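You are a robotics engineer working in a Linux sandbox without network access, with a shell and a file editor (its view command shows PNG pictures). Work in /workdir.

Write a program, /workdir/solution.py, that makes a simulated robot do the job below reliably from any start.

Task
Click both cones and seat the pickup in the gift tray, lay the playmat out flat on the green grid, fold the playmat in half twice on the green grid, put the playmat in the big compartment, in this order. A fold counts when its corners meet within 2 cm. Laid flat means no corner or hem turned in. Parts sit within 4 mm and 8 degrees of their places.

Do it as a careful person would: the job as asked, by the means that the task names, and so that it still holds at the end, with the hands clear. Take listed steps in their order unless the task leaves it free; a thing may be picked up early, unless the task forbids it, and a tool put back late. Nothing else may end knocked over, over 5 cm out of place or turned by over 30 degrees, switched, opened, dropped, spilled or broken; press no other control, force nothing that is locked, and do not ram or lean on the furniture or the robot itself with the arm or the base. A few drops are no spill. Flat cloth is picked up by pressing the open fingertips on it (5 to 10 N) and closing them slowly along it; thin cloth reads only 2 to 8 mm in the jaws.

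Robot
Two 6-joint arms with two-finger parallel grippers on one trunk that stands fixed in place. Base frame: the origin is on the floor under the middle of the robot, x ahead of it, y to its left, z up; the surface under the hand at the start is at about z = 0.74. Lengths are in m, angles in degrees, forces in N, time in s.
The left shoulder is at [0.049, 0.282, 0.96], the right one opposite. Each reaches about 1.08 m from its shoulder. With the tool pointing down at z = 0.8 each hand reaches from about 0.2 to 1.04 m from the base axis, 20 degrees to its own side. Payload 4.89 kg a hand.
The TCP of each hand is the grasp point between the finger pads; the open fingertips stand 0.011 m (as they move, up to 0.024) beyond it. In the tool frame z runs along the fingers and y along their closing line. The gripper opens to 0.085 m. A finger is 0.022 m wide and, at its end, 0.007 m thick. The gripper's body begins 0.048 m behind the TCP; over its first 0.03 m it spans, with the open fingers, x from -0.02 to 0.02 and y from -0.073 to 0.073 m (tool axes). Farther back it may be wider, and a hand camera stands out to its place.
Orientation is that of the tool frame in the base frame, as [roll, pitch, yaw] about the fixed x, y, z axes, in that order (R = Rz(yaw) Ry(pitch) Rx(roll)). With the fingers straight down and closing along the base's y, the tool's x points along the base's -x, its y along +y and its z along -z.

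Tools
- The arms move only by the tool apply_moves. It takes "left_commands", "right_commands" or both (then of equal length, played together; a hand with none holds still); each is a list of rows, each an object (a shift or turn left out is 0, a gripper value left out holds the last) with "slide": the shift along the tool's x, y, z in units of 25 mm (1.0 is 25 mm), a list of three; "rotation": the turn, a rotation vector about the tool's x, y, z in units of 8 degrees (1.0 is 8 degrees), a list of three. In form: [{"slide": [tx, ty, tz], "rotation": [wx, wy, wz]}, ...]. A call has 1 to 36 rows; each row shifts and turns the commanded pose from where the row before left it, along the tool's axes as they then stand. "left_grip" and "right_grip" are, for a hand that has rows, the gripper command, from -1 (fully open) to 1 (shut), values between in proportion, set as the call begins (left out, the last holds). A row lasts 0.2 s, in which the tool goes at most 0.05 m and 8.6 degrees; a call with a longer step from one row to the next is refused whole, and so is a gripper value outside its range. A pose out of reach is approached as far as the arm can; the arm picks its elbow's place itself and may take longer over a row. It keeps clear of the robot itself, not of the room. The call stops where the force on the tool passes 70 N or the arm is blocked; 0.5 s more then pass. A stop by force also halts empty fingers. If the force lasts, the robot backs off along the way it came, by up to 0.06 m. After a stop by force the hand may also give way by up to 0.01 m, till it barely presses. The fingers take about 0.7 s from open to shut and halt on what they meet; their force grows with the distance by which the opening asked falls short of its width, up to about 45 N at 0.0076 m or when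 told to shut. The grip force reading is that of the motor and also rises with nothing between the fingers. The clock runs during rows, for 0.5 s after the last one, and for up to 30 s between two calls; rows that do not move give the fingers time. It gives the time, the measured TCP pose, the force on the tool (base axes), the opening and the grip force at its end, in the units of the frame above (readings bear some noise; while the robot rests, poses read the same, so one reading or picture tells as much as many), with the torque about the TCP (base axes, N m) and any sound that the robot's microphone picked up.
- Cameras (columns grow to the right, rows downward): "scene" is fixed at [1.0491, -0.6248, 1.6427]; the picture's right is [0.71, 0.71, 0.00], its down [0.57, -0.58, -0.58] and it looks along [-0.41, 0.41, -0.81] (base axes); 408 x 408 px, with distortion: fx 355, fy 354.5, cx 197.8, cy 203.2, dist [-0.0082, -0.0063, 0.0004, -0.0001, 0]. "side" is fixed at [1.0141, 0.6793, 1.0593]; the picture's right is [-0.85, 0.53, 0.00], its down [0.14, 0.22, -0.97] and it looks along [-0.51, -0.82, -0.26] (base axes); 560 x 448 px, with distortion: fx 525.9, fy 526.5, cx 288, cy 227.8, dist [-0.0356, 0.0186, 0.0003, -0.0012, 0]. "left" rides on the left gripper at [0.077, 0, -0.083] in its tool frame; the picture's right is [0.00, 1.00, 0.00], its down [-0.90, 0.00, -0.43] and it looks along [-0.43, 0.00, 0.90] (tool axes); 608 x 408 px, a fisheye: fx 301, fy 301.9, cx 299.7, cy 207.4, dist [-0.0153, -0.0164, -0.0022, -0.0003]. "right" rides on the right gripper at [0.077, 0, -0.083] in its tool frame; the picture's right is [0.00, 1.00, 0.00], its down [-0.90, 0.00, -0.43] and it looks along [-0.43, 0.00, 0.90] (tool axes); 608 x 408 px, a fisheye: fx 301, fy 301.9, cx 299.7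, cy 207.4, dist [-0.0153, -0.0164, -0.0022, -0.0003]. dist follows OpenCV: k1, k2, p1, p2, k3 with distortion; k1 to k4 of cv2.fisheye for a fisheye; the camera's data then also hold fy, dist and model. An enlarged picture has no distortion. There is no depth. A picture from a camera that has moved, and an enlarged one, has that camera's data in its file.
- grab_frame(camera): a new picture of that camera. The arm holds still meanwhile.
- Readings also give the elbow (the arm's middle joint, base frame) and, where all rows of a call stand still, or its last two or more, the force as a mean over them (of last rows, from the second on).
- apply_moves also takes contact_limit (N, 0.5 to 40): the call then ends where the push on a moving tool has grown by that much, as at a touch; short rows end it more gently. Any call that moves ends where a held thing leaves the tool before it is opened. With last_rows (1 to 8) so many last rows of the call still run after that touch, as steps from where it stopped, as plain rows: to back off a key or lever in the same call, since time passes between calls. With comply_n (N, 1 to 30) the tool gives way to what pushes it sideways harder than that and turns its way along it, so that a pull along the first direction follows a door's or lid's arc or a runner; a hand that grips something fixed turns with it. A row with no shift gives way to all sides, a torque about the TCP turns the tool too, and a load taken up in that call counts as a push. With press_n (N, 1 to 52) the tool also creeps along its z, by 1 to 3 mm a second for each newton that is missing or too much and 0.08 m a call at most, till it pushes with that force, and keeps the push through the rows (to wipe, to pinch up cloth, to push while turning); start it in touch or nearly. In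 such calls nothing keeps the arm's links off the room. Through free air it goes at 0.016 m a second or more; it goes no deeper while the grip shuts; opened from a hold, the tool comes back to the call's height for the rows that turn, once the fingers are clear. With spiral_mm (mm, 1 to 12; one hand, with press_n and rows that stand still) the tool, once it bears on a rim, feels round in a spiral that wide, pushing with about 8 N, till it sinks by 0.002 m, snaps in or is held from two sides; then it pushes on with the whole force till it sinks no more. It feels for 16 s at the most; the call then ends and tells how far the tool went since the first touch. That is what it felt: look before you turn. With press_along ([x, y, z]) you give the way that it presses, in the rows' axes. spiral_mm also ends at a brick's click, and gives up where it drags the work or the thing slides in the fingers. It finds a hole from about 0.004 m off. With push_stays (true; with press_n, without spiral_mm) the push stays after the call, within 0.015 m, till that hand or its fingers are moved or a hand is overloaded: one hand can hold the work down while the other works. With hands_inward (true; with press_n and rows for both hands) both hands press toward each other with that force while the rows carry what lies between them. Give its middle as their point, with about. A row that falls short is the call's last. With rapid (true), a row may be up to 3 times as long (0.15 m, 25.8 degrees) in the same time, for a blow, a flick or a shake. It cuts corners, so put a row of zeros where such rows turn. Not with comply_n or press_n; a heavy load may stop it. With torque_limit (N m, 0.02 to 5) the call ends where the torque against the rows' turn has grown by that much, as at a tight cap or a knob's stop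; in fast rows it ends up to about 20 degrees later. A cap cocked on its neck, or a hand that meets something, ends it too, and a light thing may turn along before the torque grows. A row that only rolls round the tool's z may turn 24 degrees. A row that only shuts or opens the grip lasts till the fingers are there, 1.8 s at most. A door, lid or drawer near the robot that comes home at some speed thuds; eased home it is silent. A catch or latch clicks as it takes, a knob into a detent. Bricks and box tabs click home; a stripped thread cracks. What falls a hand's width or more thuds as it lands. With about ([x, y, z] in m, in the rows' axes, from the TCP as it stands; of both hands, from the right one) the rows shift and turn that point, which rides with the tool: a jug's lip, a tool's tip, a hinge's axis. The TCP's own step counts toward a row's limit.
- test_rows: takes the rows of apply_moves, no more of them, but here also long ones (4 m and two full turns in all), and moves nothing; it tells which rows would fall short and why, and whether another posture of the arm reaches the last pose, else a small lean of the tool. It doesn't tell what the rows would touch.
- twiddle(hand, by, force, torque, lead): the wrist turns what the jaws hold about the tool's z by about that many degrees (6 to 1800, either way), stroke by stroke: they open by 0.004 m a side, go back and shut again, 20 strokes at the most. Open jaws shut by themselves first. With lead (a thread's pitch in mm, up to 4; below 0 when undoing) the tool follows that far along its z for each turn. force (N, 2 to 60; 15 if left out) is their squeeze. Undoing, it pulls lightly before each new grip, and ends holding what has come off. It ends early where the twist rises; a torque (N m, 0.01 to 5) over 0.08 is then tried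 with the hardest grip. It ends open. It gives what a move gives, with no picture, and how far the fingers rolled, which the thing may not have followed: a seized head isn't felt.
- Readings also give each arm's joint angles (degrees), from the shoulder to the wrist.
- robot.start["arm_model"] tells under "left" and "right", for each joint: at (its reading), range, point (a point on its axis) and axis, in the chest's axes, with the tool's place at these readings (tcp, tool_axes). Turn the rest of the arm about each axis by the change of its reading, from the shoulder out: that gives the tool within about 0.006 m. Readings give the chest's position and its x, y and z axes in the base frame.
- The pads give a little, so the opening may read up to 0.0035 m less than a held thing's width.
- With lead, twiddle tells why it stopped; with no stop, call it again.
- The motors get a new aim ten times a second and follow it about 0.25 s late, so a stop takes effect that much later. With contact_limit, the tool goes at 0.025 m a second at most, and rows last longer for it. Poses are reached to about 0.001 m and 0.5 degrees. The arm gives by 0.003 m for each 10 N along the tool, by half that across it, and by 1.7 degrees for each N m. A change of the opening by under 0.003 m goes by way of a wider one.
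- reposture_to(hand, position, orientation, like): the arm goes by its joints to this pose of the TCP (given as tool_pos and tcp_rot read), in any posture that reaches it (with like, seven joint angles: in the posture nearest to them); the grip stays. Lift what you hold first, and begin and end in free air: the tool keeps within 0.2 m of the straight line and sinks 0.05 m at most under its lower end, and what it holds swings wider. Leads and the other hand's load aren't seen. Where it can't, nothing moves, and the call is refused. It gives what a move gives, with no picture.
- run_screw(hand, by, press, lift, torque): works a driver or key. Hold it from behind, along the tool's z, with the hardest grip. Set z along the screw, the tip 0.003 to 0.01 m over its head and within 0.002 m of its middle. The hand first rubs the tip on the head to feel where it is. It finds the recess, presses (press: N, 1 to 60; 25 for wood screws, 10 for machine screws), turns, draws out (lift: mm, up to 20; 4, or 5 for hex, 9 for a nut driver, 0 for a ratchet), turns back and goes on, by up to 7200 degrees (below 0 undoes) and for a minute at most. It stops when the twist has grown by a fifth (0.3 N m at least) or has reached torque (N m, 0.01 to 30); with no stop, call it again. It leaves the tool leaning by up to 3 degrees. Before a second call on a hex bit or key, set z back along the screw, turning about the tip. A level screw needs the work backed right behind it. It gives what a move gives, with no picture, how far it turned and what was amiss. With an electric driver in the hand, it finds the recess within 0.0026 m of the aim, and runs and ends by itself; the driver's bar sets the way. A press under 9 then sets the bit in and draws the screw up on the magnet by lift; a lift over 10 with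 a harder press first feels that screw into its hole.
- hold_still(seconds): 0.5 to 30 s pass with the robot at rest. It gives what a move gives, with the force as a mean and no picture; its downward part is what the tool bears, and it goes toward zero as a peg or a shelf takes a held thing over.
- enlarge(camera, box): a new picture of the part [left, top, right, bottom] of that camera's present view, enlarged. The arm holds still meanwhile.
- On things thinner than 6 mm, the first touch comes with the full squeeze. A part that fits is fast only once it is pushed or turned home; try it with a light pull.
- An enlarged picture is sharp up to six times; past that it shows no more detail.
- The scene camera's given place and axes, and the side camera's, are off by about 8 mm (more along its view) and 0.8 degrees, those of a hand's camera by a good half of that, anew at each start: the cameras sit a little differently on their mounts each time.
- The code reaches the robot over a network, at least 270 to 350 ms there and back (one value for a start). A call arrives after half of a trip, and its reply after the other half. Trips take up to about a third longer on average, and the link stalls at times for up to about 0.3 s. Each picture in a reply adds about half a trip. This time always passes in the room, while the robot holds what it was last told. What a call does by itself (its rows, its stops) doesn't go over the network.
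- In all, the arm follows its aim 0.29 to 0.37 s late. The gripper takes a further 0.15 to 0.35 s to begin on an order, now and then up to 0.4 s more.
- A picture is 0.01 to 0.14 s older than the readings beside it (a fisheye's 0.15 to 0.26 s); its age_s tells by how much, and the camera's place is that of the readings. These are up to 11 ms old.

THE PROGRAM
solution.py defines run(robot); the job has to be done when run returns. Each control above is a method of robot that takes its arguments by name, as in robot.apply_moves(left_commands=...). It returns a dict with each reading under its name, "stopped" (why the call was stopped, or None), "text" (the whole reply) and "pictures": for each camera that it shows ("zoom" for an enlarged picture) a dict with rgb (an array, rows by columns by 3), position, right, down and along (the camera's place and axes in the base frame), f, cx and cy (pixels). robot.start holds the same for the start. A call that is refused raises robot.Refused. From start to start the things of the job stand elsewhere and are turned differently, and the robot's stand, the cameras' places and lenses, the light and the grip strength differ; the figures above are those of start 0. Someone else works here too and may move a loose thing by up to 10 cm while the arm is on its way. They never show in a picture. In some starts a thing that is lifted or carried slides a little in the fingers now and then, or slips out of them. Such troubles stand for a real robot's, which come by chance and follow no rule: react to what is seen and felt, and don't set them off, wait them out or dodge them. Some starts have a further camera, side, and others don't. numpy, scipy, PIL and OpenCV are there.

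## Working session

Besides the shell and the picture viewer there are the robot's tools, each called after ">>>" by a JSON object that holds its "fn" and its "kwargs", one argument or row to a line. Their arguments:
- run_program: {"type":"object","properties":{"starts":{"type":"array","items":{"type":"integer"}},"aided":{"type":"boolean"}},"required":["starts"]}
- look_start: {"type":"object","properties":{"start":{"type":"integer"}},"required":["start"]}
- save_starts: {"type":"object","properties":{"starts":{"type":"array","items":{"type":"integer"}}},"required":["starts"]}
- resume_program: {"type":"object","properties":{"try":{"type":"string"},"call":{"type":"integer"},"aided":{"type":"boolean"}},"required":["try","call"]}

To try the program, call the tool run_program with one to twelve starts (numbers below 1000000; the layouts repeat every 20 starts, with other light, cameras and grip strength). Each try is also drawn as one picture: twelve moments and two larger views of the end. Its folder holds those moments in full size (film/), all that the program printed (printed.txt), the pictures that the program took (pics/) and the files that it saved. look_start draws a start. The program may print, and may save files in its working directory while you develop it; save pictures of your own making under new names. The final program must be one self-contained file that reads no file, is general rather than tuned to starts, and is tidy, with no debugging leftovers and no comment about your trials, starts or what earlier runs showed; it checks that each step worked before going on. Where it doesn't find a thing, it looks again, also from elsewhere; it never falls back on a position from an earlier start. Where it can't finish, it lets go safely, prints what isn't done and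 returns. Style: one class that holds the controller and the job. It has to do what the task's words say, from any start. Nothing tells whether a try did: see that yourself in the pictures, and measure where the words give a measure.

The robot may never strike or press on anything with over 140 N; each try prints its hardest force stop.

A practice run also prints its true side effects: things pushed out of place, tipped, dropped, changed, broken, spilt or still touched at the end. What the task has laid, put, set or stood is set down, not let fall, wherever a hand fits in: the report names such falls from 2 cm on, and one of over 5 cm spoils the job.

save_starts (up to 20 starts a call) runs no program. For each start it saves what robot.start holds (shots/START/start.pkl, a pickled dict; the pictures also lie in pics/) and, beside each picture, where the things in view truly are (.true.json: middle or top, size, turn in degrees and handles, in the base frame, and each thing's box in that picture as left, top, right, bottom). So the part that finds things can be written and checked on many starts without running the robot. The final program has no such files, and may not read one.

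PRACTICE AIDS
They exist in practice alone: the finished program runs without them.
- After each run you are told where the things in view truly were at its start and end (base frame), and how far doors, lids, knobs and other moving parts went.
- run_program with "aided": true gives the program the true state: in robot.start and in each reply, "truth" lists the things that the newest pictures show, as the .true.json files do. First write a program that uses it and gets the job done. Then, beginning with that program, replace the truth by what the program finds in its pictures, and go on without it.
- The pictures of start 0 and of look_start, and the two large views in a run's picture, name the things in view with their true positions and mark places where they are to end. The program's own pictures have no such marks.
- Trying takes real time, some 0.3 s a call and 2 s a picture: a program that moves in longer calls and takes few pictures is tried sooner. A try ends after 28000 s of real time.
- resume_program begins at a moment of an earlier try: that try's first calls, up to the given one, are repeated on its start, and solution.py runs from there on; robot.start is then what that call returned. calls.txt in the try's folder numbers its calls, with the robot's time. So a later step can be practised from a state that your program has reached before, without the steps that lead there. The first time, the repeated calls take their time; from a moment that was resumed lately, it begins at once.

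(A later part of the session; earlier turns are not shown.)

```bash
cd /workdir; cat src/d_parts.py
```

```text
    # ------------------------------------------------------- cones and pickup

    def hover(self, hand, xy, yaw=0.0, z=TABLE + 0.12, grip=OPEN):
        self.travel({hand: pose(xy, z, yaw)}, settle=2, grips={hand: grip})

    def reaches(self, hand, xy):
        return self.slack(hand, pose(xy, TABLE + 0.16)) > 0.004

    def free_grid(self, pics):
        """Points on the grid and how far each is from whatever stands on it, or from its edge."""
        step = 0.004
        points = lattice(self.grid, GRID + 4 * step, step)
        bare = np.any([sample(pic, colour(pic, 'teal'), at_height(points, TABLE)) > 0.5 for pic in pics], 0)
        bare = ndimage.binary_closing(bare) & (outside(self.grid, GRID, points) < 0)
        return points, ndimage.distance_transform_edt(bare) * step

    def free_spot(self):
        """A bare place on the grid that both hands reach."""
        points, room = self.room
        points, room = points[::4, ::4].reshape(-1, 2), room[::4, ::4].ravel()
        room = np.minimum(room, outside(self.tray, TRAY, points))
        usable = [k for k in np.argsort(-room) if all(self.reaches(hand, points[k] + [0.02, 0]) for hand in HANDS)]
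        require(usable and room[usable[0]] > 0.04, 'there is no free place to set a part down')
        return points[usable[0]]

    def floor_under(self, pic, mask):
        """The height on which a loose part rests: the insert's top, the floor of the gift tray or of the black toy tray, or the table."""
        place = on_plane(pic, outline(mask), INSERT_TOP + 0.01).mean(0)
        if outside(np.r_[self.slot(0), self.tray[2]], (TRAY[0], INSERT_DEPTH), place) < 0:
            return INSERT_TOP
        around = grown(mask, 28) & ~grown(mask, 14) & ~pic['hidden']
        black = (pic['hsv'][..., 2] < 0.45) & ~colour(pic, 'teal')
        return TABLE + TRAY_FLOOR * bool(outside(self.tray, TRAY, place) < 0 or (black & around).sum() > 0.6 * around.sum())

    def see_part(self, hand, kind, near, level=None):
        """The part closest to near, or None: its place and turn, its model if it has fallen over, and the enlarged picture."""
        pic = self.zoom(hand, at_height(near, (level or TABLE) + 0.01), 0.06)
        scale = pic['focus'][0] / (pic['position'][2] - (level or TABLE))
        found = []
        for masks in self.part_masks(pic, kind, scale)[:3]:
            floor = level or self.floor_under(pic, masks[0])
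            place, turn, misfit = self.fit_part(pic, kind, masks, floor, free_height=True)
            self.log('see', kind, place.round(4), round(yaw_of(turn), 1), round(misfit, 5), floor)
            faint = kind == 'pickup' and outside(self.compartment(), COMPARTMENT, place) < 0
            if misfit < 0.002 if faint else misfit < 0.0008 and abs(floor + 0.0005 - place[2]) < (0.004 if level else 0.007):
                found.append((*self.fit_part(pic, kind, masks, floor)[:2], None, pic))
            elif level is None:
                place, turn, misfit, model = self.fit_fallen(pic, kind, masks[0], floor)
                self.log('fallen', kind, place.round(4), round(yaw_of(turn), 1), round(misfit, 5), [model is m for m in FALLEN[kind]])
                if misfit < 0.0015:
                    found.append((place, turn, model, pic))
        found = [fit for fit in found if level or all(norm(fit[0][:2] - self.slot(x)) > 0.01 for x in self.seated)]
        return min(found, key=lambda fit: norm(fit[0][:2] - near[:2]), default=None)

    def cone_yaw(self, pic, place):
        """The turn of the hand that keeps its fingers best clear of what stands round a cone."""
        hue, saturation, value = np.moveaxis(pic['hsv'], -1, 0)
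        taken = ~colour(pic, 'teal') & ((saturation > 0.3) | (value < 0.55 * np.percentile(value, 90)))
        taken &= ~grown(silhouette(pic, place + CONE), 8) & ~pic['hidden']

        def cost(yaw):
            fingers = [lattice(np.r_[place[:2] + turned((0, y), yaw), yaw], (0.034, 0.03), 0.002) for y in (-0.03, 0.03)]
            return sample(pic, taken, at_height(np.vstack(fingers), place[2] + 0.02)).mean() + abs(yaw) / 2000

        return min(range(-90, 91, 15), key=cost)

    def pickup_yaw(self, hand, place, turn):
        """The hand's turn for taking the pickup, so that the wrist can bring it to the pocket: bonnet to the tray's -x if possible."""
        options = []
        for flip, reverse in itertools.product((0, 180), (180, 0)):
            take, put = wrap(yaw_of(turn) + flip), wrap(self.tray[2] + reverse + flip)
            fits = self.can_turn(hand, pose(place, 0, take)) and self.can_turn(hand, pose(self.slot(0), 0, put))
            options.append((not fits, reverse == 0, abs(take) + abs(put), take))
        return min(options)[3]

    def approach(self, hand, kind, near):
        """Brings the open hand over a loose part; gives its place and turn, its model if it has fallen, and the yaw to take it at."""
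        yaw = 0
        for _ in range(4):
            self.hover(hand, near, yaw, TABLE + 0.12 + 0.03 * (outside(self.tray, TRAY, near) < 0))
            seen = self.see_part(hand, kind, near)
            if seen is None:
                return None
            place, turn, fallen, pic = seen
            if not self.reaches(hand, place):
                self.loose[kind].insert(0, place[:2])
                return None
            if fallen is not None:
                wanted = wrap(yaw_of(turn), 180)
            else:
                wanted = self.cone_yaw(pic, place) if kind == 'cone' else self.pickup_yaw(hand, place, turn)
            if norm(place[:2] - near[:2]) < 0.012 and abs(wanted - yaw) < 35:
                break
            near, yaw = place, wanted
        return place, turn, fallen, wanted

    def backed(self, p, by):
        """A pose drawn back along its fingers."""
        return p - np.r_[attitude(p).apply([0, 0, by]), 0, 0, 0]

    def clasp(self, hand, goal, opening, widths):
        """Moves the open fingers round a part and shuts them; tells whether they hold something within this range of widths."""
        self.go(hand, self.backed(goal, 0.035), grip=opening, speed=0.15, settle=2)
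        self.go(hand, goal, contact_limit=5, settle=1)
        if not self.reading['stopped']:
            self.rest([hand], grip=0)
            self.say('grasp', hand)
            if widths[0] < self.width(hand) < widths[1]:
                return True
        self.let_go(hand, opening)
        return False

    def let_go(self, hand, opening):
        self.rest([hand], grip=opening)
        self.go(hand, self.backed(self.aim[hand], 0.07), speed=0.15)

    def set_down(self, hand, xy, yaw, opening=0.05):
        """Stands whatever the hand holds on the table."""
        self.travel({hand: pose(xy, TABLE + 0.062, yaw)}, TABLE + 0.125, settle=1)
        self.feel_down(hand, 0.044)
        self.let_go(hand, opening)

    def grasp(self, hand, kind, place, turn, yaw):
        """Takes an upright part; gives how it sits in the jaws (place and turn in the tool frame, opening), or None."""
        width, opening, depth = (0.014, 0.04, 0.013) if kind == 'cone' else (0.029, 0.05, 0.011)
        if not self.clasp(hand, pose(place, place[2] + depth + tip_length(width), yaw), opening, (width - 0.004, width + 0.004)):
            return None
        now = self.measured(hand)
        back = attitude(now).inv()
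        held = back.apply(place - now[:3]), back * (turn if kind == 'pickup' else spin(yaw)), self.width(hand)
        self.go(hand, self.raised(hand, 0.05), speed=0.12, settle=1)
        return self.see_held(hand, kind, held)

    def move_aside(self, hand, place, yaw):
        """Takes the pickup by its ends, where something stands in the way at its sides, and sets it down in a free place."""
        spot, yaw, length = self.free_spot(), wrap(yaw + 90, 180), np.ptp(PICKUP[:, 0])
        self.hover(hand, place, yaw)
        if not self.clasp(hand, pose(place, place[2] + 0.004 + tip_length(length), yaw), length + 0.016, (length - 0.005, length + 0.005)):
            return place[:2]
        self.set_down(hand, spot, math.copysign(90, yaw), length + 0.016)
        return spot

    def stand_up(self, hand, kind, place, turn, model, yaw):
        """Moves a fallen part to a free place, takes it there with a leaning hand, and leans the other way so that it comes upright."""
        def take(place, model, yaw, lean):
            width = np.ptp(model[:, 1])
            goal = leaning(pose(place, place[2] + SHUT_TIP + (0.0105 if lean else 0.004), yaw), yaw + 180, lean)
            return self.clasp(hand, self.backed(goal, tip_length(width) - SHUT_TIP), min(width + 0.02, OPEN), (0.25 * width, width + 0.004))

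        def swing(way):
            return [leaning(pose(spot, TABLE + SHUT_TIP + height, way), way + 180, lean) for height, lean in ((0.09, 45), (0.04, 45), (0.04, -40))]

        spot, opening = self.free_spot(), min(np.ptp(model[:, 1]) + 0.02, OPEN)
        ways = [way for way in range(-120, 121, 30) if self.margin([{hand: p} for p in swing(way)]) > 0.01]
        require(ways, f'the {kind} has fallen over and cannot be stood up')
        way = max(ways, key=lambda way: min(outside(self.tray, TRAY, spot + 0.08 * heading(way)), 0.08) - abs(abs(way) - 90) / 3000)
        if not take(place, model, yaw, 0):
            return spot
        self.set_down(hand, spot, wrap(yaw + way - yaw_of(turn)), opening)
        seen = self.approach(hand, kind, spot)
        if seen and seen[2] is not None:
            way += wrap(yaw_of(seen[1]) - way)
            self.travel({hand: swing(way)[0]}, settle=1)
            if take(seen[0], seen[2], way, 45):
                self.go(hand, *swing(way)[1:], speed=0.08)
                self.feel_down(hand, 0.035, force=2)
                self.say('righted', hand)
                self.let_go(hand, opening)
        return spot

    def see_held(self, hand, kind, held):
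        """How the part now sits in the jaws; None if it is gone or sits badly."""
        if self.width(hand) < 0.005:
            return None
        now = self.measured(hand)
        tool = attitude(now)
        place, turn = now[:3] + tool.apply(held[0]), tool * held[1]
        if kind == 'cone':
            place += turn.apply([0, 0, (self.width(hand) - held[2]) / CONE_TAPER])
        pic = self.zoom(hand, place + [0, 0, 0.012], 0.035 if kind == 'cone' else 0.05)
        if kind == 'cone':
            shapes = [(colour(pic, 'shaded orange'), CONE)]
        else:
            shapes = [(colour(pic, 'blue') | colour(pic, 'yellow'), PICKUP), (colour(pic, 'yellow'), ROOF)]
        fits = []
        for free in ((0, 1, 4), (0, 1, 2, 4)):
            fit = place, turn
            for margin in (50, 14):
                near = grown(silhouette(pic, fit[0] + fit[1].apply(SHAPE[kind])), margin) & ~shrunk(pic['hidden'], 3)
                cut = [(grown(shrunk(mask & near, 2), 2), model) for mask, model in shapes]
                if min(mask.sum() for mask, _ in cut) < 300:
                    return None
                fit = fit_outline(pic, cut, *fit[:2], free, 0.0002)
            fits.append(fit)
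        place, turn, misfit = fits[int(fits[1][2] < fits[0][2] - 0.0002)]
        self.log('held', held[0].round(4), [(tool.inv().apply(f[0] - now[:3]).round(4), round(f[2], 5)) for f in fits], turn.as_euler('zyx', degrees=True).round(1))
        if misfit > 0.0008 or norm(place - now[:3]) > 0.06 or turn.apply([0, 0, 1])[2] < math.cos(math.radians(25)):
            return None
        return tool.inv().apply(place - now[:3]), tool.inv() * turn, self.width(hand)

    def holding_at(self, held, xy, z, yaw):
        """The hand pose that brings the held part to this place and turn; a lean of a few degrees is left as it is."""
        goal = pose_of(np.zeros(3), spin(yaw) * held[1].inv())
        if norm(goal[4:]) < 3:
            goal[4:] = 0
        goal[:3] = at_height(xy, z) - attitude(goal).apply(held[0])
        return goal

    def slot(self, x):
        return self.in_tray((x, INSERT_Y))

    def see_insert(self, hand):
        """Renews the tray's frame from the insert's seams; tells whether they showed."""
        frame = self.fit_insert(self.zoom(hand, at_height(self.slot(0), INSERT_TOP), 0.12), self.tray)
        if frame is not None:
            self.tray = frame
        return frame is not None

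    def see_peg(self, hand, x):
        """Shifts the tray's frame onto a peg, a dark spot on the white insert; tells whether it showed."""
        step = 0.0002
        points = at_height(lattice(np.r_[self.slot(x), 0], (0.036, 0.036), step), INSERT_TOP + PEG_HEIGHT / 2)
        pic = self.zoom(hand, points.mean((0, 1)), 0.03)
        clear = sample(pic, pic['hidden'] | grown(colour(pic, 'shaded orange') | colour(pic, 'blue'), 3), points) == 0
        value = sample(pic, pic['hsv'][..., 2], points)
        if clear.mean() < 0.4:
            return False
        dark, white = np.percentile(value[clear], [1.5, 50])
        for peg in patches(cleaned(clear & (value < (dark + white) / 2), 3), 1, 5e-5 / step ** 2):
            size = cv2.minAreaRect(points[peg][:, :2].astype(np.float32))[1]
            self.log('peg', (points[peg].mean(0)[:2] - self.slot(x)).round(4), np.round(size, 4), round(dark / white, 2))
            if dark < 0.75 * white and 0.007 < min(size) < 0.014 and max(size) < 0.018 and not (peg & ~shrunk(np.pad(clear[1:-1, 1:-1], 1), 2)).any():
                self.tray[:2] += points[peg].mean(0)[:2] - self.slot(x)
                return True
        return False

    def line_up(self, hand, kind, held, x, yaw, height):
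        """Brings the held part to this height over its slot, by sight of both; gives how it is held, or None."""
        for attempt in range(5):
            over = self.holding_at(held, self.slot(x), INSERT_TOP + 0.045, yaw())
            ahead = (0.01 if kind == 'cone' else 0) + 0.04 * (attempt in (2, 3))
            self.travel({hand: over + np.r_[ahead * heading(over[3]), 0, 0, 0, 0]}, TABLE + 0.125, settle=2)
            if self.width(hand) < 0.005:
                return None
            before = self.slot(x)
            if not (self.see_peg(hand, x) if kind == 'cone' else self.see_insert(hand)):
                self.renew_tray(hand)
            elif norm(self.slot(x) - before) < 0.015:
                break
        else:
            return None
        self.go(hand, self.holding_at(held, self.slot(x), INSERT_TOP + height + 0.012, yaw()), speed=0.1, settle=2)
        held = self.see_held(hand, kind, held)
        if held is not None:
            self.home_in(hand, self.holding_at(held, self.slot(x), INSERT_TOP + height, yaw()))
        return held

    def renew_tray(self, hand):
        """Looks again, from higher up, where the gift tray stands."""
        for back in (0.0, 0.1):
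            self.travel({hand: self.within_reach(hand, pose(self.tray[:2] + (0.04 - back, 0), TABLE + 0.27))}, settle=1)
            frame = self.spot_tray([self.look(hand)])
            if frame is not None:
                self.tray = frame
                return

    def sunk(self, hand, held):
        """How far the held part's foot is below the top of the insert."""
        now = self.measured(hand)
        return INSERT_TOP - now[2] - attitude(now).apply(held[0])[2]

    def click_cone(self, hand, held, x):
        """Pushes the held cone onto its peg; tells whether it clicked."""
        yaw = float(np.clip(yaw_of(attitude(self.aim[hand]) * held[1]), -20, 20))
        for _ in range(3):
            held = self.line_up(hand, 'cone', held, x, lambda: yaw, PEG_HEIGHT + 0.003)
            if held is None:
                return False
            self.feel_down(hand, PEG_HEIGHT + 0.007, force=6, speed=0.012)
            self.say('touch %.4f' % self.sunk(hand, held), hand)
            if not self.heard('snap') and self.sunk(hand, held) < -0.005:
                self.rest([hand], 3, press_n=12, spiral_mm=4)
                self.say('spiral %.4f' % self.sunk(hand, held), hand)
            for force in (16, 28):
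                if not self.heard('snap') and self.sunk(hand, held) > -0.004:
                    self.rest([hand], 3, press_n=force)
                    self.say('press %.4f' % self.sunk(hand, held), hand)
            if self.heard('snap') or self.is_fast(hand):
                self.let_go(hand, 0.04)
                return True
            self.go(hand, self.raised(hand, 0.03), speed=0.06)
        return False

    def is_fast(self, hand):
        """Tries with a light pull whether the held part is fixed."""
        self.go(hand, self.raised(hand, 0.012), speed=0.006, settle=2)
        return self.reading[hand + '_force'][2] < -2.5

    def seat_pickup(self, hand, held):
        """Lowers the held pickup into its pocket; tells whether it went in."""
        reverse = min((180, 0), key=lambda r: (not self.can_turn(hand, self.holding_at(held, self.slot(0), 0, self.tray[2] + r)), -r))
        for attempt in range(3):
            held = self.line_up(hand, 'pickup', held, 0, lambda: self.tray[2] + reverse, 0.003)
            if held is None:
                return False
            self.feel_down(hand, POCKET_DEPTH + 0.006, force=3, speed=0.012)
            self.say('touch %.4f' % self.sunk(hand, held), hand)
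            if attempt and self.sunk(hand, held) < POCKET_DEPTH / 2:
                self.rest([hand], 3, press_n=6, spiral_mm=4)
                self.say('spiral %.4f' % self.sunk(hand, held), hand)
            if self.sunk(hand, held) > POCKET_DEPTH / 2:
                self.let_go(hand, 0.045)
                return True
            self.go(hand, self.raised(hand, 0.03), speed=0.06)
        return False

    def is_seated(self, hand, kind, x):
        """Looks whether a part sits in its slot."""
        level = INSERT_TOP - (POCKET_DEPTH if kind == 'pickup' else 0)
        self.hover(hand, self.slot(x), self.aim[hand][3], TABLE + 0.15)
        self.see_insert(hand)
        seen = self.see_part(hand, kind, self.slot(x), level)
        if seen is None:
            return False
        askew = abs(wrap(yaw_of(seen[1]) - self.tray[2], 180)) if kind == 'pickup' else 0
        self.log('seated', kind, (seen[0][:2] - self.slot(x)).round(4), round(askew, 1))
        return norm(seen[0][:2] - self.slot(x)) < (0.007 if kind == 'cone' else 0.004) and askew < 7

    def next_part(self, kind):
        """Where the next loose part of this kind is; looks round for it if that isn't known."""
        def loose(pics):
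            self.room = self.free_grid(pics)
            return self.spot_parts(pics, kind) or None

        if not self.loose[kind]:
            self.loose[kind] = self.search(loose)
        require(self.loose[kind], f'the {kind} was not found')
        return self.loose[kind].pop(0)

    def pack_part(self, kind, x):
        """Gets a cone or the pickup into the slot at x along the insert."""
        missed = None
        for _ in range(14):
            near = self.next_part(kind)
            able = [hand for hand in HANDS[::-1] if self.reaches(hand, near)]
            if not able:
                continue
            hand = max(able, key=lambda h: min(self.slack(h, pose(p, TABLE + 0.16)) for p in (near, self.slot(x))))
            seen = self.approach(hand, kind, near)
            if seen is None:
                continue
            place, turn, fallen, yaw = seen
            if fallen is not None:
                self.loose[kind].insert(0, self.stand_up(hand, kind, *seen))
                continue
            if missed is not None and norm(place - missed) < 0.004:
                missed, yaw = None, wrap(yaw + 90 * (kind == 'cone'), 180)
                if kind == 'pickup':
                    self.loose[kind].insert(0, self.move_aside(hand, place, yaw))
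                    continue
            else:
                missed = place
            held = self.grasp(hand, kind, place, turn, yaw)
            if held and self.reaches(hand, self.slot(x)) and (self.click_cone(hand, held, x) if kind == 'cone' else self.seat_pickup(hand, held)):
                if self.is_seated(hand, kind, x):
                    self.seated.append(x)
                    return
                self.loose[kind].insert(0, self.slot(x))
            elif 0.005 < self.width(hand) < 0.035:
                spot = self.free_spot()
                self.set_down(hand, spot, 0)
                self.loose[kind].insert(0, spot)
            else:
                self.loose[kind] = []
        require(False, f'the {kind} could not be put in its place')

    def pack_parts(self):
        pics = self.survey()
        self.room = self.free_grid(pics)
        self.tray = self.spot_tray(pics)
        if self.tray is None:
            self.tray = self.search(self.spot_tray)
        require(self.tray is not None, 'the gift tray was not found')
        self.loose = {kind: self.spot_parts(pics, kind) for kind in ('cone', 'pickup')}
        for kind, x in (('cone', -PEG_X), ('cone', PEG_X), ('pickup', 0)):
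            self.pack_part(kind, x)
```

```bash
cd /workdir; cat src/e_matview.py; sed -n 1,290p src/f_mat.py
```

```text
    # ------------------------------------------------------ seeing the playmat

    def overview(self, pics, level):
        """A map of the grid and its surroundings, each spot from the nearest camera that sees it: points and masks."""
        points = lattice(np.r_[self.grid[:2], 0], GRID + 0.24, MAP_STEP)
        spots = at_height(points, level)
        blind = np.array([sample(pic, ~pic['hidden'], spots) < 1 for pic in pics])
        best = np.argmin(10 * blind + [norm(spots - pic['position']) for pic in pics], 0)
        rgb = np.take_along_axis(np.array([sample(pic, pic['rgb'], spots) for pic in pics]), best[None, ..., None], 0)[0]
        chart = {'points': points, 'rgb': rgb, 'hsv': cv2.cvtColor(cv2.GaussianBlur(rgb, (0, 0), 0.7), cv2.COLOR_RGB2HSV),
                 'seen': ~blind.all(0), 'grid': outside(self.grid, GRID, points) < -0.003}
        chart['bare'] = colour(chart, 'teal') | (~chart['grid'] & (chart['hsv'][..., 1] < 0.12) & (chart['hsv'][..., 2] > 0.62))
        return chart

    def chart(self, pics, level):
        """Such a map with the cloth marked on it; None if it doesn't show."""
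        chart = self.overview(pics, level)
        lime = cleaned(colour(chart, 'lime') & chart['seen'], 1)
        new = chart['seen'] & ~chart['bare'] & ~self.clutter
        road = cleaned(new & colour(chart, 'road') & (chart['hsv'][..., 1] < 0.35) & (chart['hsv'][..., 2] > 0.3), 2)
        cloth = lime | cleaned(chart['grid'] & new, 3) | (road & grown(lime, 55))
        found = [patch for patch in patches(~cleaned(~cloth, 2), 1, 4000) if (patch & lime).sum() > 1500]
        if not found:
            return None
        cloth = ndimage.binary_fill_holes(found[0])
        border = ndimage.distance_transform_edt(~(shrunk(cloth, 3) & ~grown(lime, 3))) * MAP_STEP - 0.003
        return dict(chart, cloth=cloth, lime=lime & cloth, rim=rim_of(chart, cloth), border=border)

    def from_above(self):
        x, y = self.grid[:2]
        return self.sweep([(x - 0.06, y + 0.13, y - 0.13, TABLE + 0.33, 0)])

    def note_clutter(self):
        """Notes what stands on and round the empty grid, so that it is not taken for cloth later."""
        chart = self.overview(self.from_above(), TABLE + LAYER)
        self.clutter = grown(cleaned(chart['seen'] & ~chart['bare'], 6), 4)

    def scan(self, layers=1):
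        """Looks at the mat on the grid with both hands."""
        return self.chart(self.from_above(), TABLE + layers * LAYER)

    def mat_corners(self, chart):
        """The points of the cloth's outline, in the order of the rim.

        Each has its tip, its index on the rim, the rim's directions on and back, and how unlike a true corner it looks.
        """
        rim = chart['rim']
        hull = cv2.convexHull(rim.astype(np.float32))
        ahead, behind = np.roll(rim, -20, 0) - rim, np.roll(rim, 20, 0) - rim
        angles = np.degrees(np.arctan2(cross(ahead, behind), (ahead * behind).sum(1))) % 360
        corners = []
        for k in np.flatnonzero((angles == ndimage.minimum_filter1d(angles, 41, mode='wrap')) & (angles < 150)):
            hems = [rim[(k + sense * np.arange(12, 46)) % len(rim)] for sense in (1, -1)]
            ways = [bearing(hem[-10:].mean(0) - hem[:10].mean(0)) for hem in hems]
            span = (ways[1] - ways[0] + 30) % 360 - 30
            inside = rim[k] + np.array([[r * heading(ways[0] + share * span) for share in np.linspace(0.25, 0.75, 5)]
                                        for r in np.linspace(0.008, 0.04, 9)])
            if span < 155 and cv2.pointPolygonTest(hull, tuple(rim[k]), True) < 0.008:
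                flaws = [2 * (1 - read(chart, 'lime', inside).mean()), (0.045 - read(chart, 'border', rim[k])) / 0.04,
                         (abs(span - 85) - 25) / 40, min((angles[k] - span - 18) / 40, 0.5)]
                corners.append({'tip': rim[k], 'index': k, 'ways': ways, 'flaw': np.maximum(flaws, 0).sum()})
        return corners

    def mat_hems(self, chart):
        """Pairs of corners (side -> corner), each with how unlike a whole, straight hem they and the rim between them look."""
        rim, hems = chart['rim'], []
        for first, second in itertools.permutations(self.mat_corners(chart), 2):
            between = rim[(first['index'] + np.arange((second['index'] - first['index']) % len(rim))) % len(rim)]
            line = second['tip'] - first['tip']
            if 0.11 < norm(line) < MAT[0] + 0.03 and len(between) < 0.55 * len(rim):
                bulge = cross(between - first['tip'], line) / norm(line)
                flaws = [(bulge.max() - 0.015) / 0.03, (-bulge.min() - 0.04) / 0.04, (0.2 - norm(line)) / 0.15,
                         2 * (0.85 - (read(chart, 'border', between) > 0.008).mean()), 0.3 * (norm(line) > MAT.mean())]
                hems.append((first['flaw'] + second['flaw'] + np.maximum(flaws, 0).sum(), {-1: first, 1: second}))
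        return hems

    def box_of(self, chart):
        """Middle and turn (x along the long side), and size, of the least rectangle round the cloth."""
        middle, size, yaw = cv2.minAreaRect(chart['points'][chart['cloth']].astype(np.float32))
        return np.array([*middle, wrap(yaw + 90 * (size[0] < size[1]), 180)]), np.array(sorted(size, reverse=True))

    def tips(self, chart, way):
        """The rim's points that stand out farthest ahead to the left (1) and ahead to the right (-1) of a direction."""
        return {side: chart['rim'][(chart['rim'] @ heading(way + 42 * side)).argmax()] for side in (1, -1)}

    def ends_of(self, chart):
        """The corners of cloth that lies square to the robot: the near and the far ones, each by its side (1: left)."""
        return {-side: tip for side, tip in self.tips(chart, 180).items()}, self.tips(chart, 0)

    def blunt_corners(self, chart):
        """For a mat that lies open as a whole, its corners that are turned in, as (tip, outward direction); else None."""
        frame, size = self.box_of(chart)
        area = chart['cloth'].sum() * MAP_STEP ** 2 / MAT.prod()
        corners = [(tip, way + 45 * side) for way in frame[2] + np.array([0, 180]) for side, tip in self.tips(chart, way).items()]
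        borders = [read(chart, 'border', tip) for tip, _ in corners]
        least = read(chart, 'border', chart['rim']).min()
        self.log('flatness', frame.round(3), size.round(3), round(area, 3), np.round(borders, 3), round(least, 3), round(outside(self.grid, GRID, chart['rim']).max(), 3))
        if np.abs(size - MAT).max() > 0.045 or area < 0.85 or min(borders) < 0.03:
            return None
        return [corner for corner, border in zip(corners, borders) if border < V['border']]

    # ---------------------------------------------------- handling the playmat
    #
    # Two hands share a hem: the direction way points outward from it, and grips gives for each hand its side
    # (1 is to the left of that direction) and its yaw from that direction.

    def pinch(self, goals, layers=1, force=7, opening=PINCH):
        """Presses the open fingertips on the cloth at these poses (hand -> pose) and shuts them; tells whether all hold it."""
        def over(gap):
            rise = layers * LAYER + gap + tip_length(opening) - SHUT_TIP
            return {hand: p + [0, 0, rise + 0.011 * math.sin(math.radians(norm(p[4:]))), 0, 0, 0] for hand, p in goals.items()}

        routes = {hand: self.route(hand, p, TABLE + 0.1) for hand, p in over(0.03).items()}
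        if not self.move(routes, grips=dict.fromkeys(goals, opening), speed=0.18, settle=2) or not self.follow([over(0.001)], speed=0.06):
            self.log('pinch blocked', self.reading['stopped'])
            return False
        self.rest(goals, 2, press_n=force)
        self.rest(goals, grip=0.004 + 0.003 * layers, press_n=force)
        self.rest(goals, grip=0)
        self.move({hand: [self.raised(hand, 0.01)] for hand in goals}, speed=0.05)
        for hand in goals: self.say('pinched', hand)
        return self.holds(goals)

    def holds(self, hands):
        return all(0.0012 < self.width(hand) < 0.025 for hand in hands)

    def release(self, hands, opening=PINCH):
        self.rest(hands, grip=opening)
        self.move({hand: [self.raised(hand, 0.07)] for hand in hands}, speed=0.15)

    def carry(self, steps, speed, **options):
        """Takes cloth through these poses; tells whether it got there, still held."""
        return self.follow(steps, speed=speed, **options) and self.holds(steps[0])

    def abreast(self, grips, middle, way, half, splay=0):
        """Poses with the fingertips on the table, on a line across a direction; with a splay the fingers point inward."""
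        splay = splay if isinstance(splay, dict) else {1: splay, -1: splay}
        return {hand: leaning(pose(middle + side * half * heading(way + 90), TABLE + SHUT_TIP, way + yaw), way - 90 * side, splay[side])
                for hand, (side, yaw) in grips.items()}

    def lifted(self, poses, height, ways=None, shift=0, lean=0):
        """Such poses raised, shifted each in its direction with the fingers pointing back by lean, and eased into reach."""
        ways = ways or dict.fromkeys(poses, 0)
        return {hand: self.eased(hand, leaning(p + np.r_[shift * heading(ways[hand]), height, 0, 0, 0], ways[hand] + 180, lean))
                for hand, p in poses.items()}

    def swinging(self, grips, middles, ways, half, height, splay=0):
        """Poses that take hanging cloth from one place and direction to another."""
        count = 2 + int(abs(ways[1] - ways[0]) / 20)
        return [self.lifted(self.abreast(grips, middle, way, half, splay), height)
                for middle, way in zip(np.linspace(*middles, count), np.linspace(*ways, count))]

    def laying(self, ends, way, length, drag, floor=0):
        """Poses along which cloth that hangs by this length lands foot first and is drawn out flat toward the poses ends."""
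        return [self.lifted(ends, floor + share * length, dict.fromkeys(ends, way), -run * (length + drag))
                for share, run in ((1.1, 1), (0.97, 0.92), (0.7, 0.55), (0.4, 0.23))]

    def landing(self, ends, flaps, floor, lean):
        """The last poses of a lay: the pinched folds are tipped toward their flaps, so that these come to lie outward."""
        return [self.lifted(ends, floor + 0.022, flaps, -0.006, 0.75 * lean), self.lifted(ends, floor + 0.006 + lean / 7000, flaps, 0, lean)]

    def lay_off(self, ends, flaps, floor, lean):
        """Lets go of the landed folds and presses them flat."""
        self.rest(ends, grip=0.014 + floor)
        self.follow([self.lifted(ends, floor + 0.04, flaps, 0.0007 * lean, lean), self.lifted(ends, floor + 0.05, flaps)], speed=0.1)
        self.peek('free')
        self.press([self.lifted(ends, floor + 0.028, flaps, 0.002), self.lifted(ends, floor + 0.004, flaps, 0.014)])

    def press(self, steps):
        """Brings the nearly shut fingertips down along these poses, presses the cloth flat and lifts them off."""
        self.follow(steps, speed=0.07, grips=dict.fromkeys(steps[0], 0.006))
        self.rest(steps[0], 2, press_n=5)
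        self.move({hand: [self.raised(hand, 0.06)] for hand in steps[0]}, speed=0.12)

    def plan_strokes(self, strokes):
        """Poses in which the shut fingertips begin and end two strokes, each (from, to); None if the hands can't make them."""
        strokes = sorted(strokes, key=lambda stroke: -stroke[0][1])
        for splay, order in itertools.product((0, 10, 20, 30), (strokes, strokes[::-1])):
            if order[0][0][1] < order[1][0][1] - 0.06:
                continue
            choices = []
            for hand, stroke, other in zip(HANDS, order, order[::-1]):
                inward, easiest = bearing(other[0] - stroke[0]), self.easiest_yaw(hand, stroke[0])
                yaw = easiest + wrap(inward + 90 - easiest, 180)
                choices.append([[self.eased(hand, leaning(pose(xy, TABLE + SHUT_TIP, yaw + turn), inward, splay)) for xy in stroke]
                                for turn in (0, math.copysign(180, easiest - yaw))])
            for left, right in itertools.product(*choices):
                steps = [{'left': a, 'right': b} for a, b in zip(left, right)]
                if self.margin(steps) > 0.008:
                    return steps
        return None

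    def rub(self, strokes, force, layers=1):
        """Presses the shut fingertips of both hands on the cloth and draws them along; a stroke of no length holds it down."""
        steps = self.plan_strokes(strokes)
        self.log('rub', np.round(strokes, 3).tolist(), steps and {hand: p[3:].round() for hand, p in steps[0].items()})
        if steps is None:
            return False
        over = [{hand: p + [0, 0, layers * LAYER + gap + 0.011 * math.sin(math.radians(norm(p[4:]))), 0, 0, 0] for hand, p in steps[0].items()}
                for gap in (0.03, 0.002)]
        routes = {hand: self.route(hand, p, TABLE + 0.1) for hand, p in over[0].items()}
        down = self.move(routes, grips=dict.fromkeys(HANDS, 0.003), settle=2) and self.follow(over[1:], speed=0.07)
        if down:
            self.rest(HANDS, 2, press_n=force)
            self.move({hand: [self.aim[hand] + steps[1][hand] - steps[0][hand]] for hand in HANDS}, speed=0.04, press_n=force, settle=1)
            for hand in HANDS: self.say('rubbed', hand)
        self.move({hand: [self.raised(hand, 0.06)] for hand in HANDS}, speed=0.12)
        return down

    def grip_choices(self, stops, half):
        """The ways for two hands to share a hem, their jaws closing across it, that the wrists can take through stops."""
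        for side, left, right in itertools.product((1, -1), *[range(-450, 451, 180)] * 2):
            grips = {'left': (side, left), 'right': (-side, right)}
            if all(self.can_turn(hand, pose(middle + s * half * heading(way + 90), 0, way + turn))
                   for middle, way in stops for hand, (s, turn) in grips.items()):
                yield grips

    def give_up(self, way):
        """After a hold has failed: lays down what still hangs from a hand, drawn out over the grid."""
        self.log('GIVE UP', self.reading['stopped'], [self.width(hand) for hand in HANDS])
        holding = [hand for hand in HANDS if self.holds([hand])]
        height = max([self.aim[hand][2] - TABLE - SHUT_TIP for hand in holding], default=0)
        if height > 0.03:
            for hand in set(HANDS) - set(holding):
                self.go(hand, *self.route(hand, self.parking(hand)), grip=PINCH)
            middle = np.mean([self.aim[hand][:2] for hand in holding], 0)
            shift = self.grid[:2] + (-0.02, -0.03) + min(height / 2, 0.15) * heading(way) - middle
            ends = {hand: pose(self.aim[hand][:2] + shift, TABLE + SHUT_TIP, self.aim[hand][3]) for hand in holding}
            self.follow(self.laying(ends, way, height / 1.1, 0) + [self.lifted(ends, 0.012)], speed=0.15)
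        self.release(HANDS)
        return False

    # ------------------------------------------------ laying the playmat flat

    def spot_heap(self, pics):
        """Middle and turn of the heaped mat, and whether all of it was in view; None if it doesn't show."""
        step = 0.003
        points = lattice(np.array([0.75, 0, 0]), (0.9, 1.6), step)
        spots = at_height(points, TABLE + 0.022)
        sightings = []
        for pic in pics:
            green = colour(pic, 'lime') & (pic['hsv'][..., 1] > 0.25) & ~pic['hidden']
            for patch in patches(cleaned(sample(pic, green, spots) > 0.5, 1), 16, 400)[:1]:
                middle, _, yaw = cv2.minAreaRect(points[patch].astype(np.float32))
                whole = not (sample(pic, ~pic['hidden'], spots) < 1)[grown(patch, 2)].any()
                sightings.append((patch.sum(), np.array([*middle, wrap(yaw, 90)]), whole))
        return max(sightings, key=lambda sighting: sighting[0])[1:] if sightings else None

    def find_heap(self, hand):
        """Looks for the heaped mat and then at it from straight above; gives its middle and turn."""
        seen = self.search(self.spot_heap)
        for height in (0.24, 0.3, 0.34):
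            require(seen, 'the playmat was not found')
            self.travel({hand: self.within_reach(hand, pose(seen[0][:2] - [0.02, 0], TABLE + height))}, settle=1, grips={hand: OPEN})
            self.log('heap', seen)
            seen = self.spot_heap([self.look(hand)]) or self.search(self.spot_heap)
            if seen and seen[1]:
                break
        require(seen, 'the playmat was not found')
        self.log('heap', seen)
        return seen[0]

    def fetch_mat(self):
        """Takes the heaped mat by a fold on the side that faces the grid, and draws it onto the grid."""
        hand = 'left'
        heap = self.find_heap(hand) - [0, 0, 3]
        at, yaw = heap[:2] + turned((0, -0.066 + 0.005 * V['across']), heap[2]), heap[2] + 90 * (not V['across'])
        self.travel({hand: self.eased(hand, pose(at, TABLE + 0.09, yaw))}, TABLE + 0.09, grips={hand: 0.034 if V['across'] else 0.05}, settle=1)
        self.go(hand, self.eased(hand, pose(at, TABLE + 0.045, yaw)), speed=0.1)
        self.rest([hand], grip=0.001)
        self.say('heap', hand)
        if self.holds([hand]):
            self.tow(hand, heap[2] - 90)
        else:
            self.release([hand])

    def tow(self, hand, way):
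        """Draws the mat that one hand holds over the grid toward the robot, so that its far end trails out open."""
        x, y = self.grid[:2]
        y -= 0.04
        at, yaw = self.aim[hand][:2], self.aim[hand][3]
        turn = wrap(180 - way)
        h = V['tow']
        stops = [(at, 0.06, 0), (at + 0.08 * heading(way), h, 0), ((x + 0.14, y + 0.07), h, 0.3), ((x + 0.04, y + 0.01), h, 0.65),
                 ((x - 0.07, y), 0.85 * h, 0.95), ((x - 0.16, y), 0.5 * h, 1), ((x - 0.175, y), 0.02, 1)]
        self.go(hand, *[self.eased(hand, pose(xy, TABLE + SHUT_TIP + height, yaw + share * turn)) for xy, height, share in stops], speed=0.15)
        self.say('towed', hand)
        self.release([hand], 0.06)

    def bed(self, way):
        """Where the middle of the open mat is to lie when its length runs in this direction."""
        return self.grid[:2] + ((-0.005, -0.035) if abs(wrap(way, 180)) < 45 else (-0.035, -0.04))

    def unrolling(self, grips, way, half, length):
        """Poses that lay the hanging mat out in this direction, with the held hem landing flat ahead of the fingers."""
        last = self.bed(way + 90 * (length < MAT.mean())) + (length / 2 - V['depth'] - V['pull']) * heading(way)
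        ends, ahead = self.abreast(grips, last, way, half, 14 * (half < 0.085)), dict.fromkeys(HANDS, way)
        hang = length - V['depth'] - 0.01
        steps = self.laying(ends, way, hang, 0.03)
        if abs(wrap(way)) < 10 and V['scrape']:
            edge = self.grid[0] - GRID[0] / 2 - 0.01 - last[0]
            steps[:3] = [self.lifted(ends, height, ahead, edge + run) for height, run in
                         ((hang + 0.04, -0.065), (hang - 0.13, -0.065), (hang - 0.12, 0.03), (hang - 0.1, 0.13), (hang - 0.14, 0.23))]
        return steps + [self.lifted(ends, height, ahead, 0, lean) for height, lean in ((0.032, -25), (0.008, -25), (0.004, 0))]

    def plan_spread(self, chart):
        """The best way to take the mat near two corners of one hem and lay it out; None if there is none."""
        choices = []
        for flaw, pair in self.mat_hems(chart):
            way = bearing(pair[1]['tip'] - pair[-1]['tip']) - 90
            outs, points = {}, {}
            for side, corner in pair.items():
                outs[side] = way + np.clip(wrap(corner['ways'][side > 0] + 90 * side - way), -35, 35)
                slant = np.clip(side * wrap(corner['ways'][side < 0] - outs[side] - 180), -10, 25)
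                inset = V['inset'] + V['depth'] * math.tan(math.radians(slant))
                points[side] = corner['tip'] - V['depth'] * heading(outs[side]) - side * inset * heading(outs[side] + 90)
            choices += [(flaw + abs(turn) / 400 + 0.8 * (abs(wrap(way + turn)) > 45), pair, points, outs, way, way + turn)
                        for turn in wrap(np.array([0, 90, -90, 180]) - way) if abs(turn) < 125]
        for flaw, pair, points, outs, way, final in sorted(choices, key=lambda choice: choice[0])[:16]:
            middle, half = (points[1] + points[-1]) / 2, min(norm(points[1] - points[-1]) / 2, 0.11)
            start, splay = self.bed(final) - (MAT[0] / 2 + 0.03) * heading(final), 12 * (half < 0.1)
            plans = []
            for grips in self.grip_choices([(middle, way), (start, final), (start + MAT[0] * heading(final), final)], 0.12):
                goals = {hand: leaning(pose(points[side], TABLE + SHUT_TIP, outs[side] + yaw), outs[side] - 90 * side, splay)
                         for hand, (side, yaw) in grips.items()}
                if min(self.margin([{hand: p}]) for hand, p in goals.items()) < 0:
                    continue
                leant = leaning(goals['left'], bearing(goals['right'][:2] - goals['left'][:2]), 30) + [0, 0, 0.014, 0, 0, 0]
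                together = self.clearance(goals) > 0.005
                lift = [self.lifted(self.abreast(grips, middle - back * heading(way), way, max(half, 0.06), splay), height) for back, height in ((0.01, 0.08), (0.06, 0.24))]
                lift += self.swinging(grips, (middle - 0.1 * heading(way), start), (way, final), max(half, 0.06), HANG, splay)[1:]
                margin = self.margin(lift + self.unrolling(grips, final, 0.12, MAT[0]) + ([] if together else [{'left': leant, 'right': goals['right']}]))
                if margin > 0:
                    plans.append(((not together, -round(min(margin, 0.011), 3), sum(abs(p[3]) for p in goals.values())),
                                  {'pair': pair, 'goals': goals, 'leant': None if together else leant, 'grips': grips, 'lift': lift, 'start': start, 'way': final}))
            if plans:
                self.log('spread plan', round(flaw, 2), round(way), round(final), min(plans, key=lambda plan: plan[0])[0], {side: p.round(3) for side, p in points.items()})
                return min(plans, key=lambda plan: plan[0])[1]
        return None

    def open_hem(self, pair):
        """Draws two corners apart, so that the pleats in the hem between them come out."""
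        line = pair[1]['tip'] - pair[-1]['tip']
        along, short = line / norm(line), MAT[1] + 0.008 - norm(line)
        aside = np.clip((self.bed(0) - (pair[1]['tip'] + pair[-1]['tip']) / 2) @ along, -short / 2, short / 2)
        strokes = []
        for side, corner in pair.items():
            at = corner['tip'] + 0.024 * heading(corner['ways'][0] + wrap(corner['ways'][1] - corner['ways'][0]) / 2)
            strokes.append((at, at + (aside + side * short / 2) * along + 0.012 * turned(along, -90)))
        return self.rub(strokes, 4)

    def tauten(self, chart):
        """Draws the ends of a hem, or of a diagonal, apart if they lie too near each other; tells whether that was needed."""
        frame, _ = self.box_of(chart)
        ahead, behind = self.tips(chart, frame[2]), self.tips(chart, frame[2] + 180)
        tips = np.array([behind[1], ahead[-1], ahead[1], behind[-1]])
        ideal = rectangle(np.zeros(3), MAT)
        short, first, second = max((norm(ideal[a] - ideal[b]) - norm(tips[a] - tips[b]) - 0.006 * (b - a == 2), a, b)
                                   for a, b in itertools.combinations(range(4), 2))
        skew = norm(tips[0] - tips[2]) - norm(tips[1] - tips[3])
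        self.log('tauten', round(short, 3), first, second, round(skew, 3))
        if short < 0.017:
            if abs(skew) < 0.009:
                return False
            first, second = (1, 3) if skew > 0 else (0, 2)
        middle = tips.mean(0)
        ideal = middle + turned(ideal * 1.01, math.degrees(math.atan2(cross(ideal, tips - middle).sum(), (ideal * (tips - middle)).sum())))
        strokes = []
        for k, other in ((first, second), (second, first)):
            along, inward = (tips[k] - tips[other]) / norm(tips[k] - tips[other]), (middle - tips[k]) / norm(middle - tips[k])
            at = tips[k] + 0.028 * inward
            strokes.append((at, at + (max((ideal[k] - tips[k]) @ along, 0) + 0.003) * along))
        return self.rub(strokes, 3)

    def spread(self, plan):
        """Takes the mat near two corners, lets it hang, draws the hem taut and lays the mat out."""
        goals, grips, way = plan['goals'], plan['grips'], plan['way']
        if plan['leant'] is None:
            held = self.pinch(goals)
        else:
            self.make_way('left', goals['left'])
            held = self.pinch({'left': goals['left']}) and self.go('left', plan['leant'], speed=0.08) and self.pinch({'right': goals['right']})
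        if not held or not self.carry(plan['lift'], 0.18, settle=2):
            return self.give_up(way)
        self.follow([self.lifted(self.abreast(grips, plan['start'], way, 0.165), HANG)], contact_limit=2.5)
        half = norm(np.subtract(*[self.fingertips(hand) for hand in HANDS])) / 2 - 0.002
        for hand in HANDS: self.say('stretched %.3f' % half, hand)
        length = MAT[0] if half < MAT.mean() / 2 - V['inset'] else MAT[1]
        steps = self.unrolling(grips, way, half, length)
        if not self.holds(HANDS) or not self.carry(steps[:2], 0.15, settle=2) or not self.peek('down') or not self.carry(steps[2:-2], 0.15, settle=2) or not self.carry(steps[-2:], 0.06):
```

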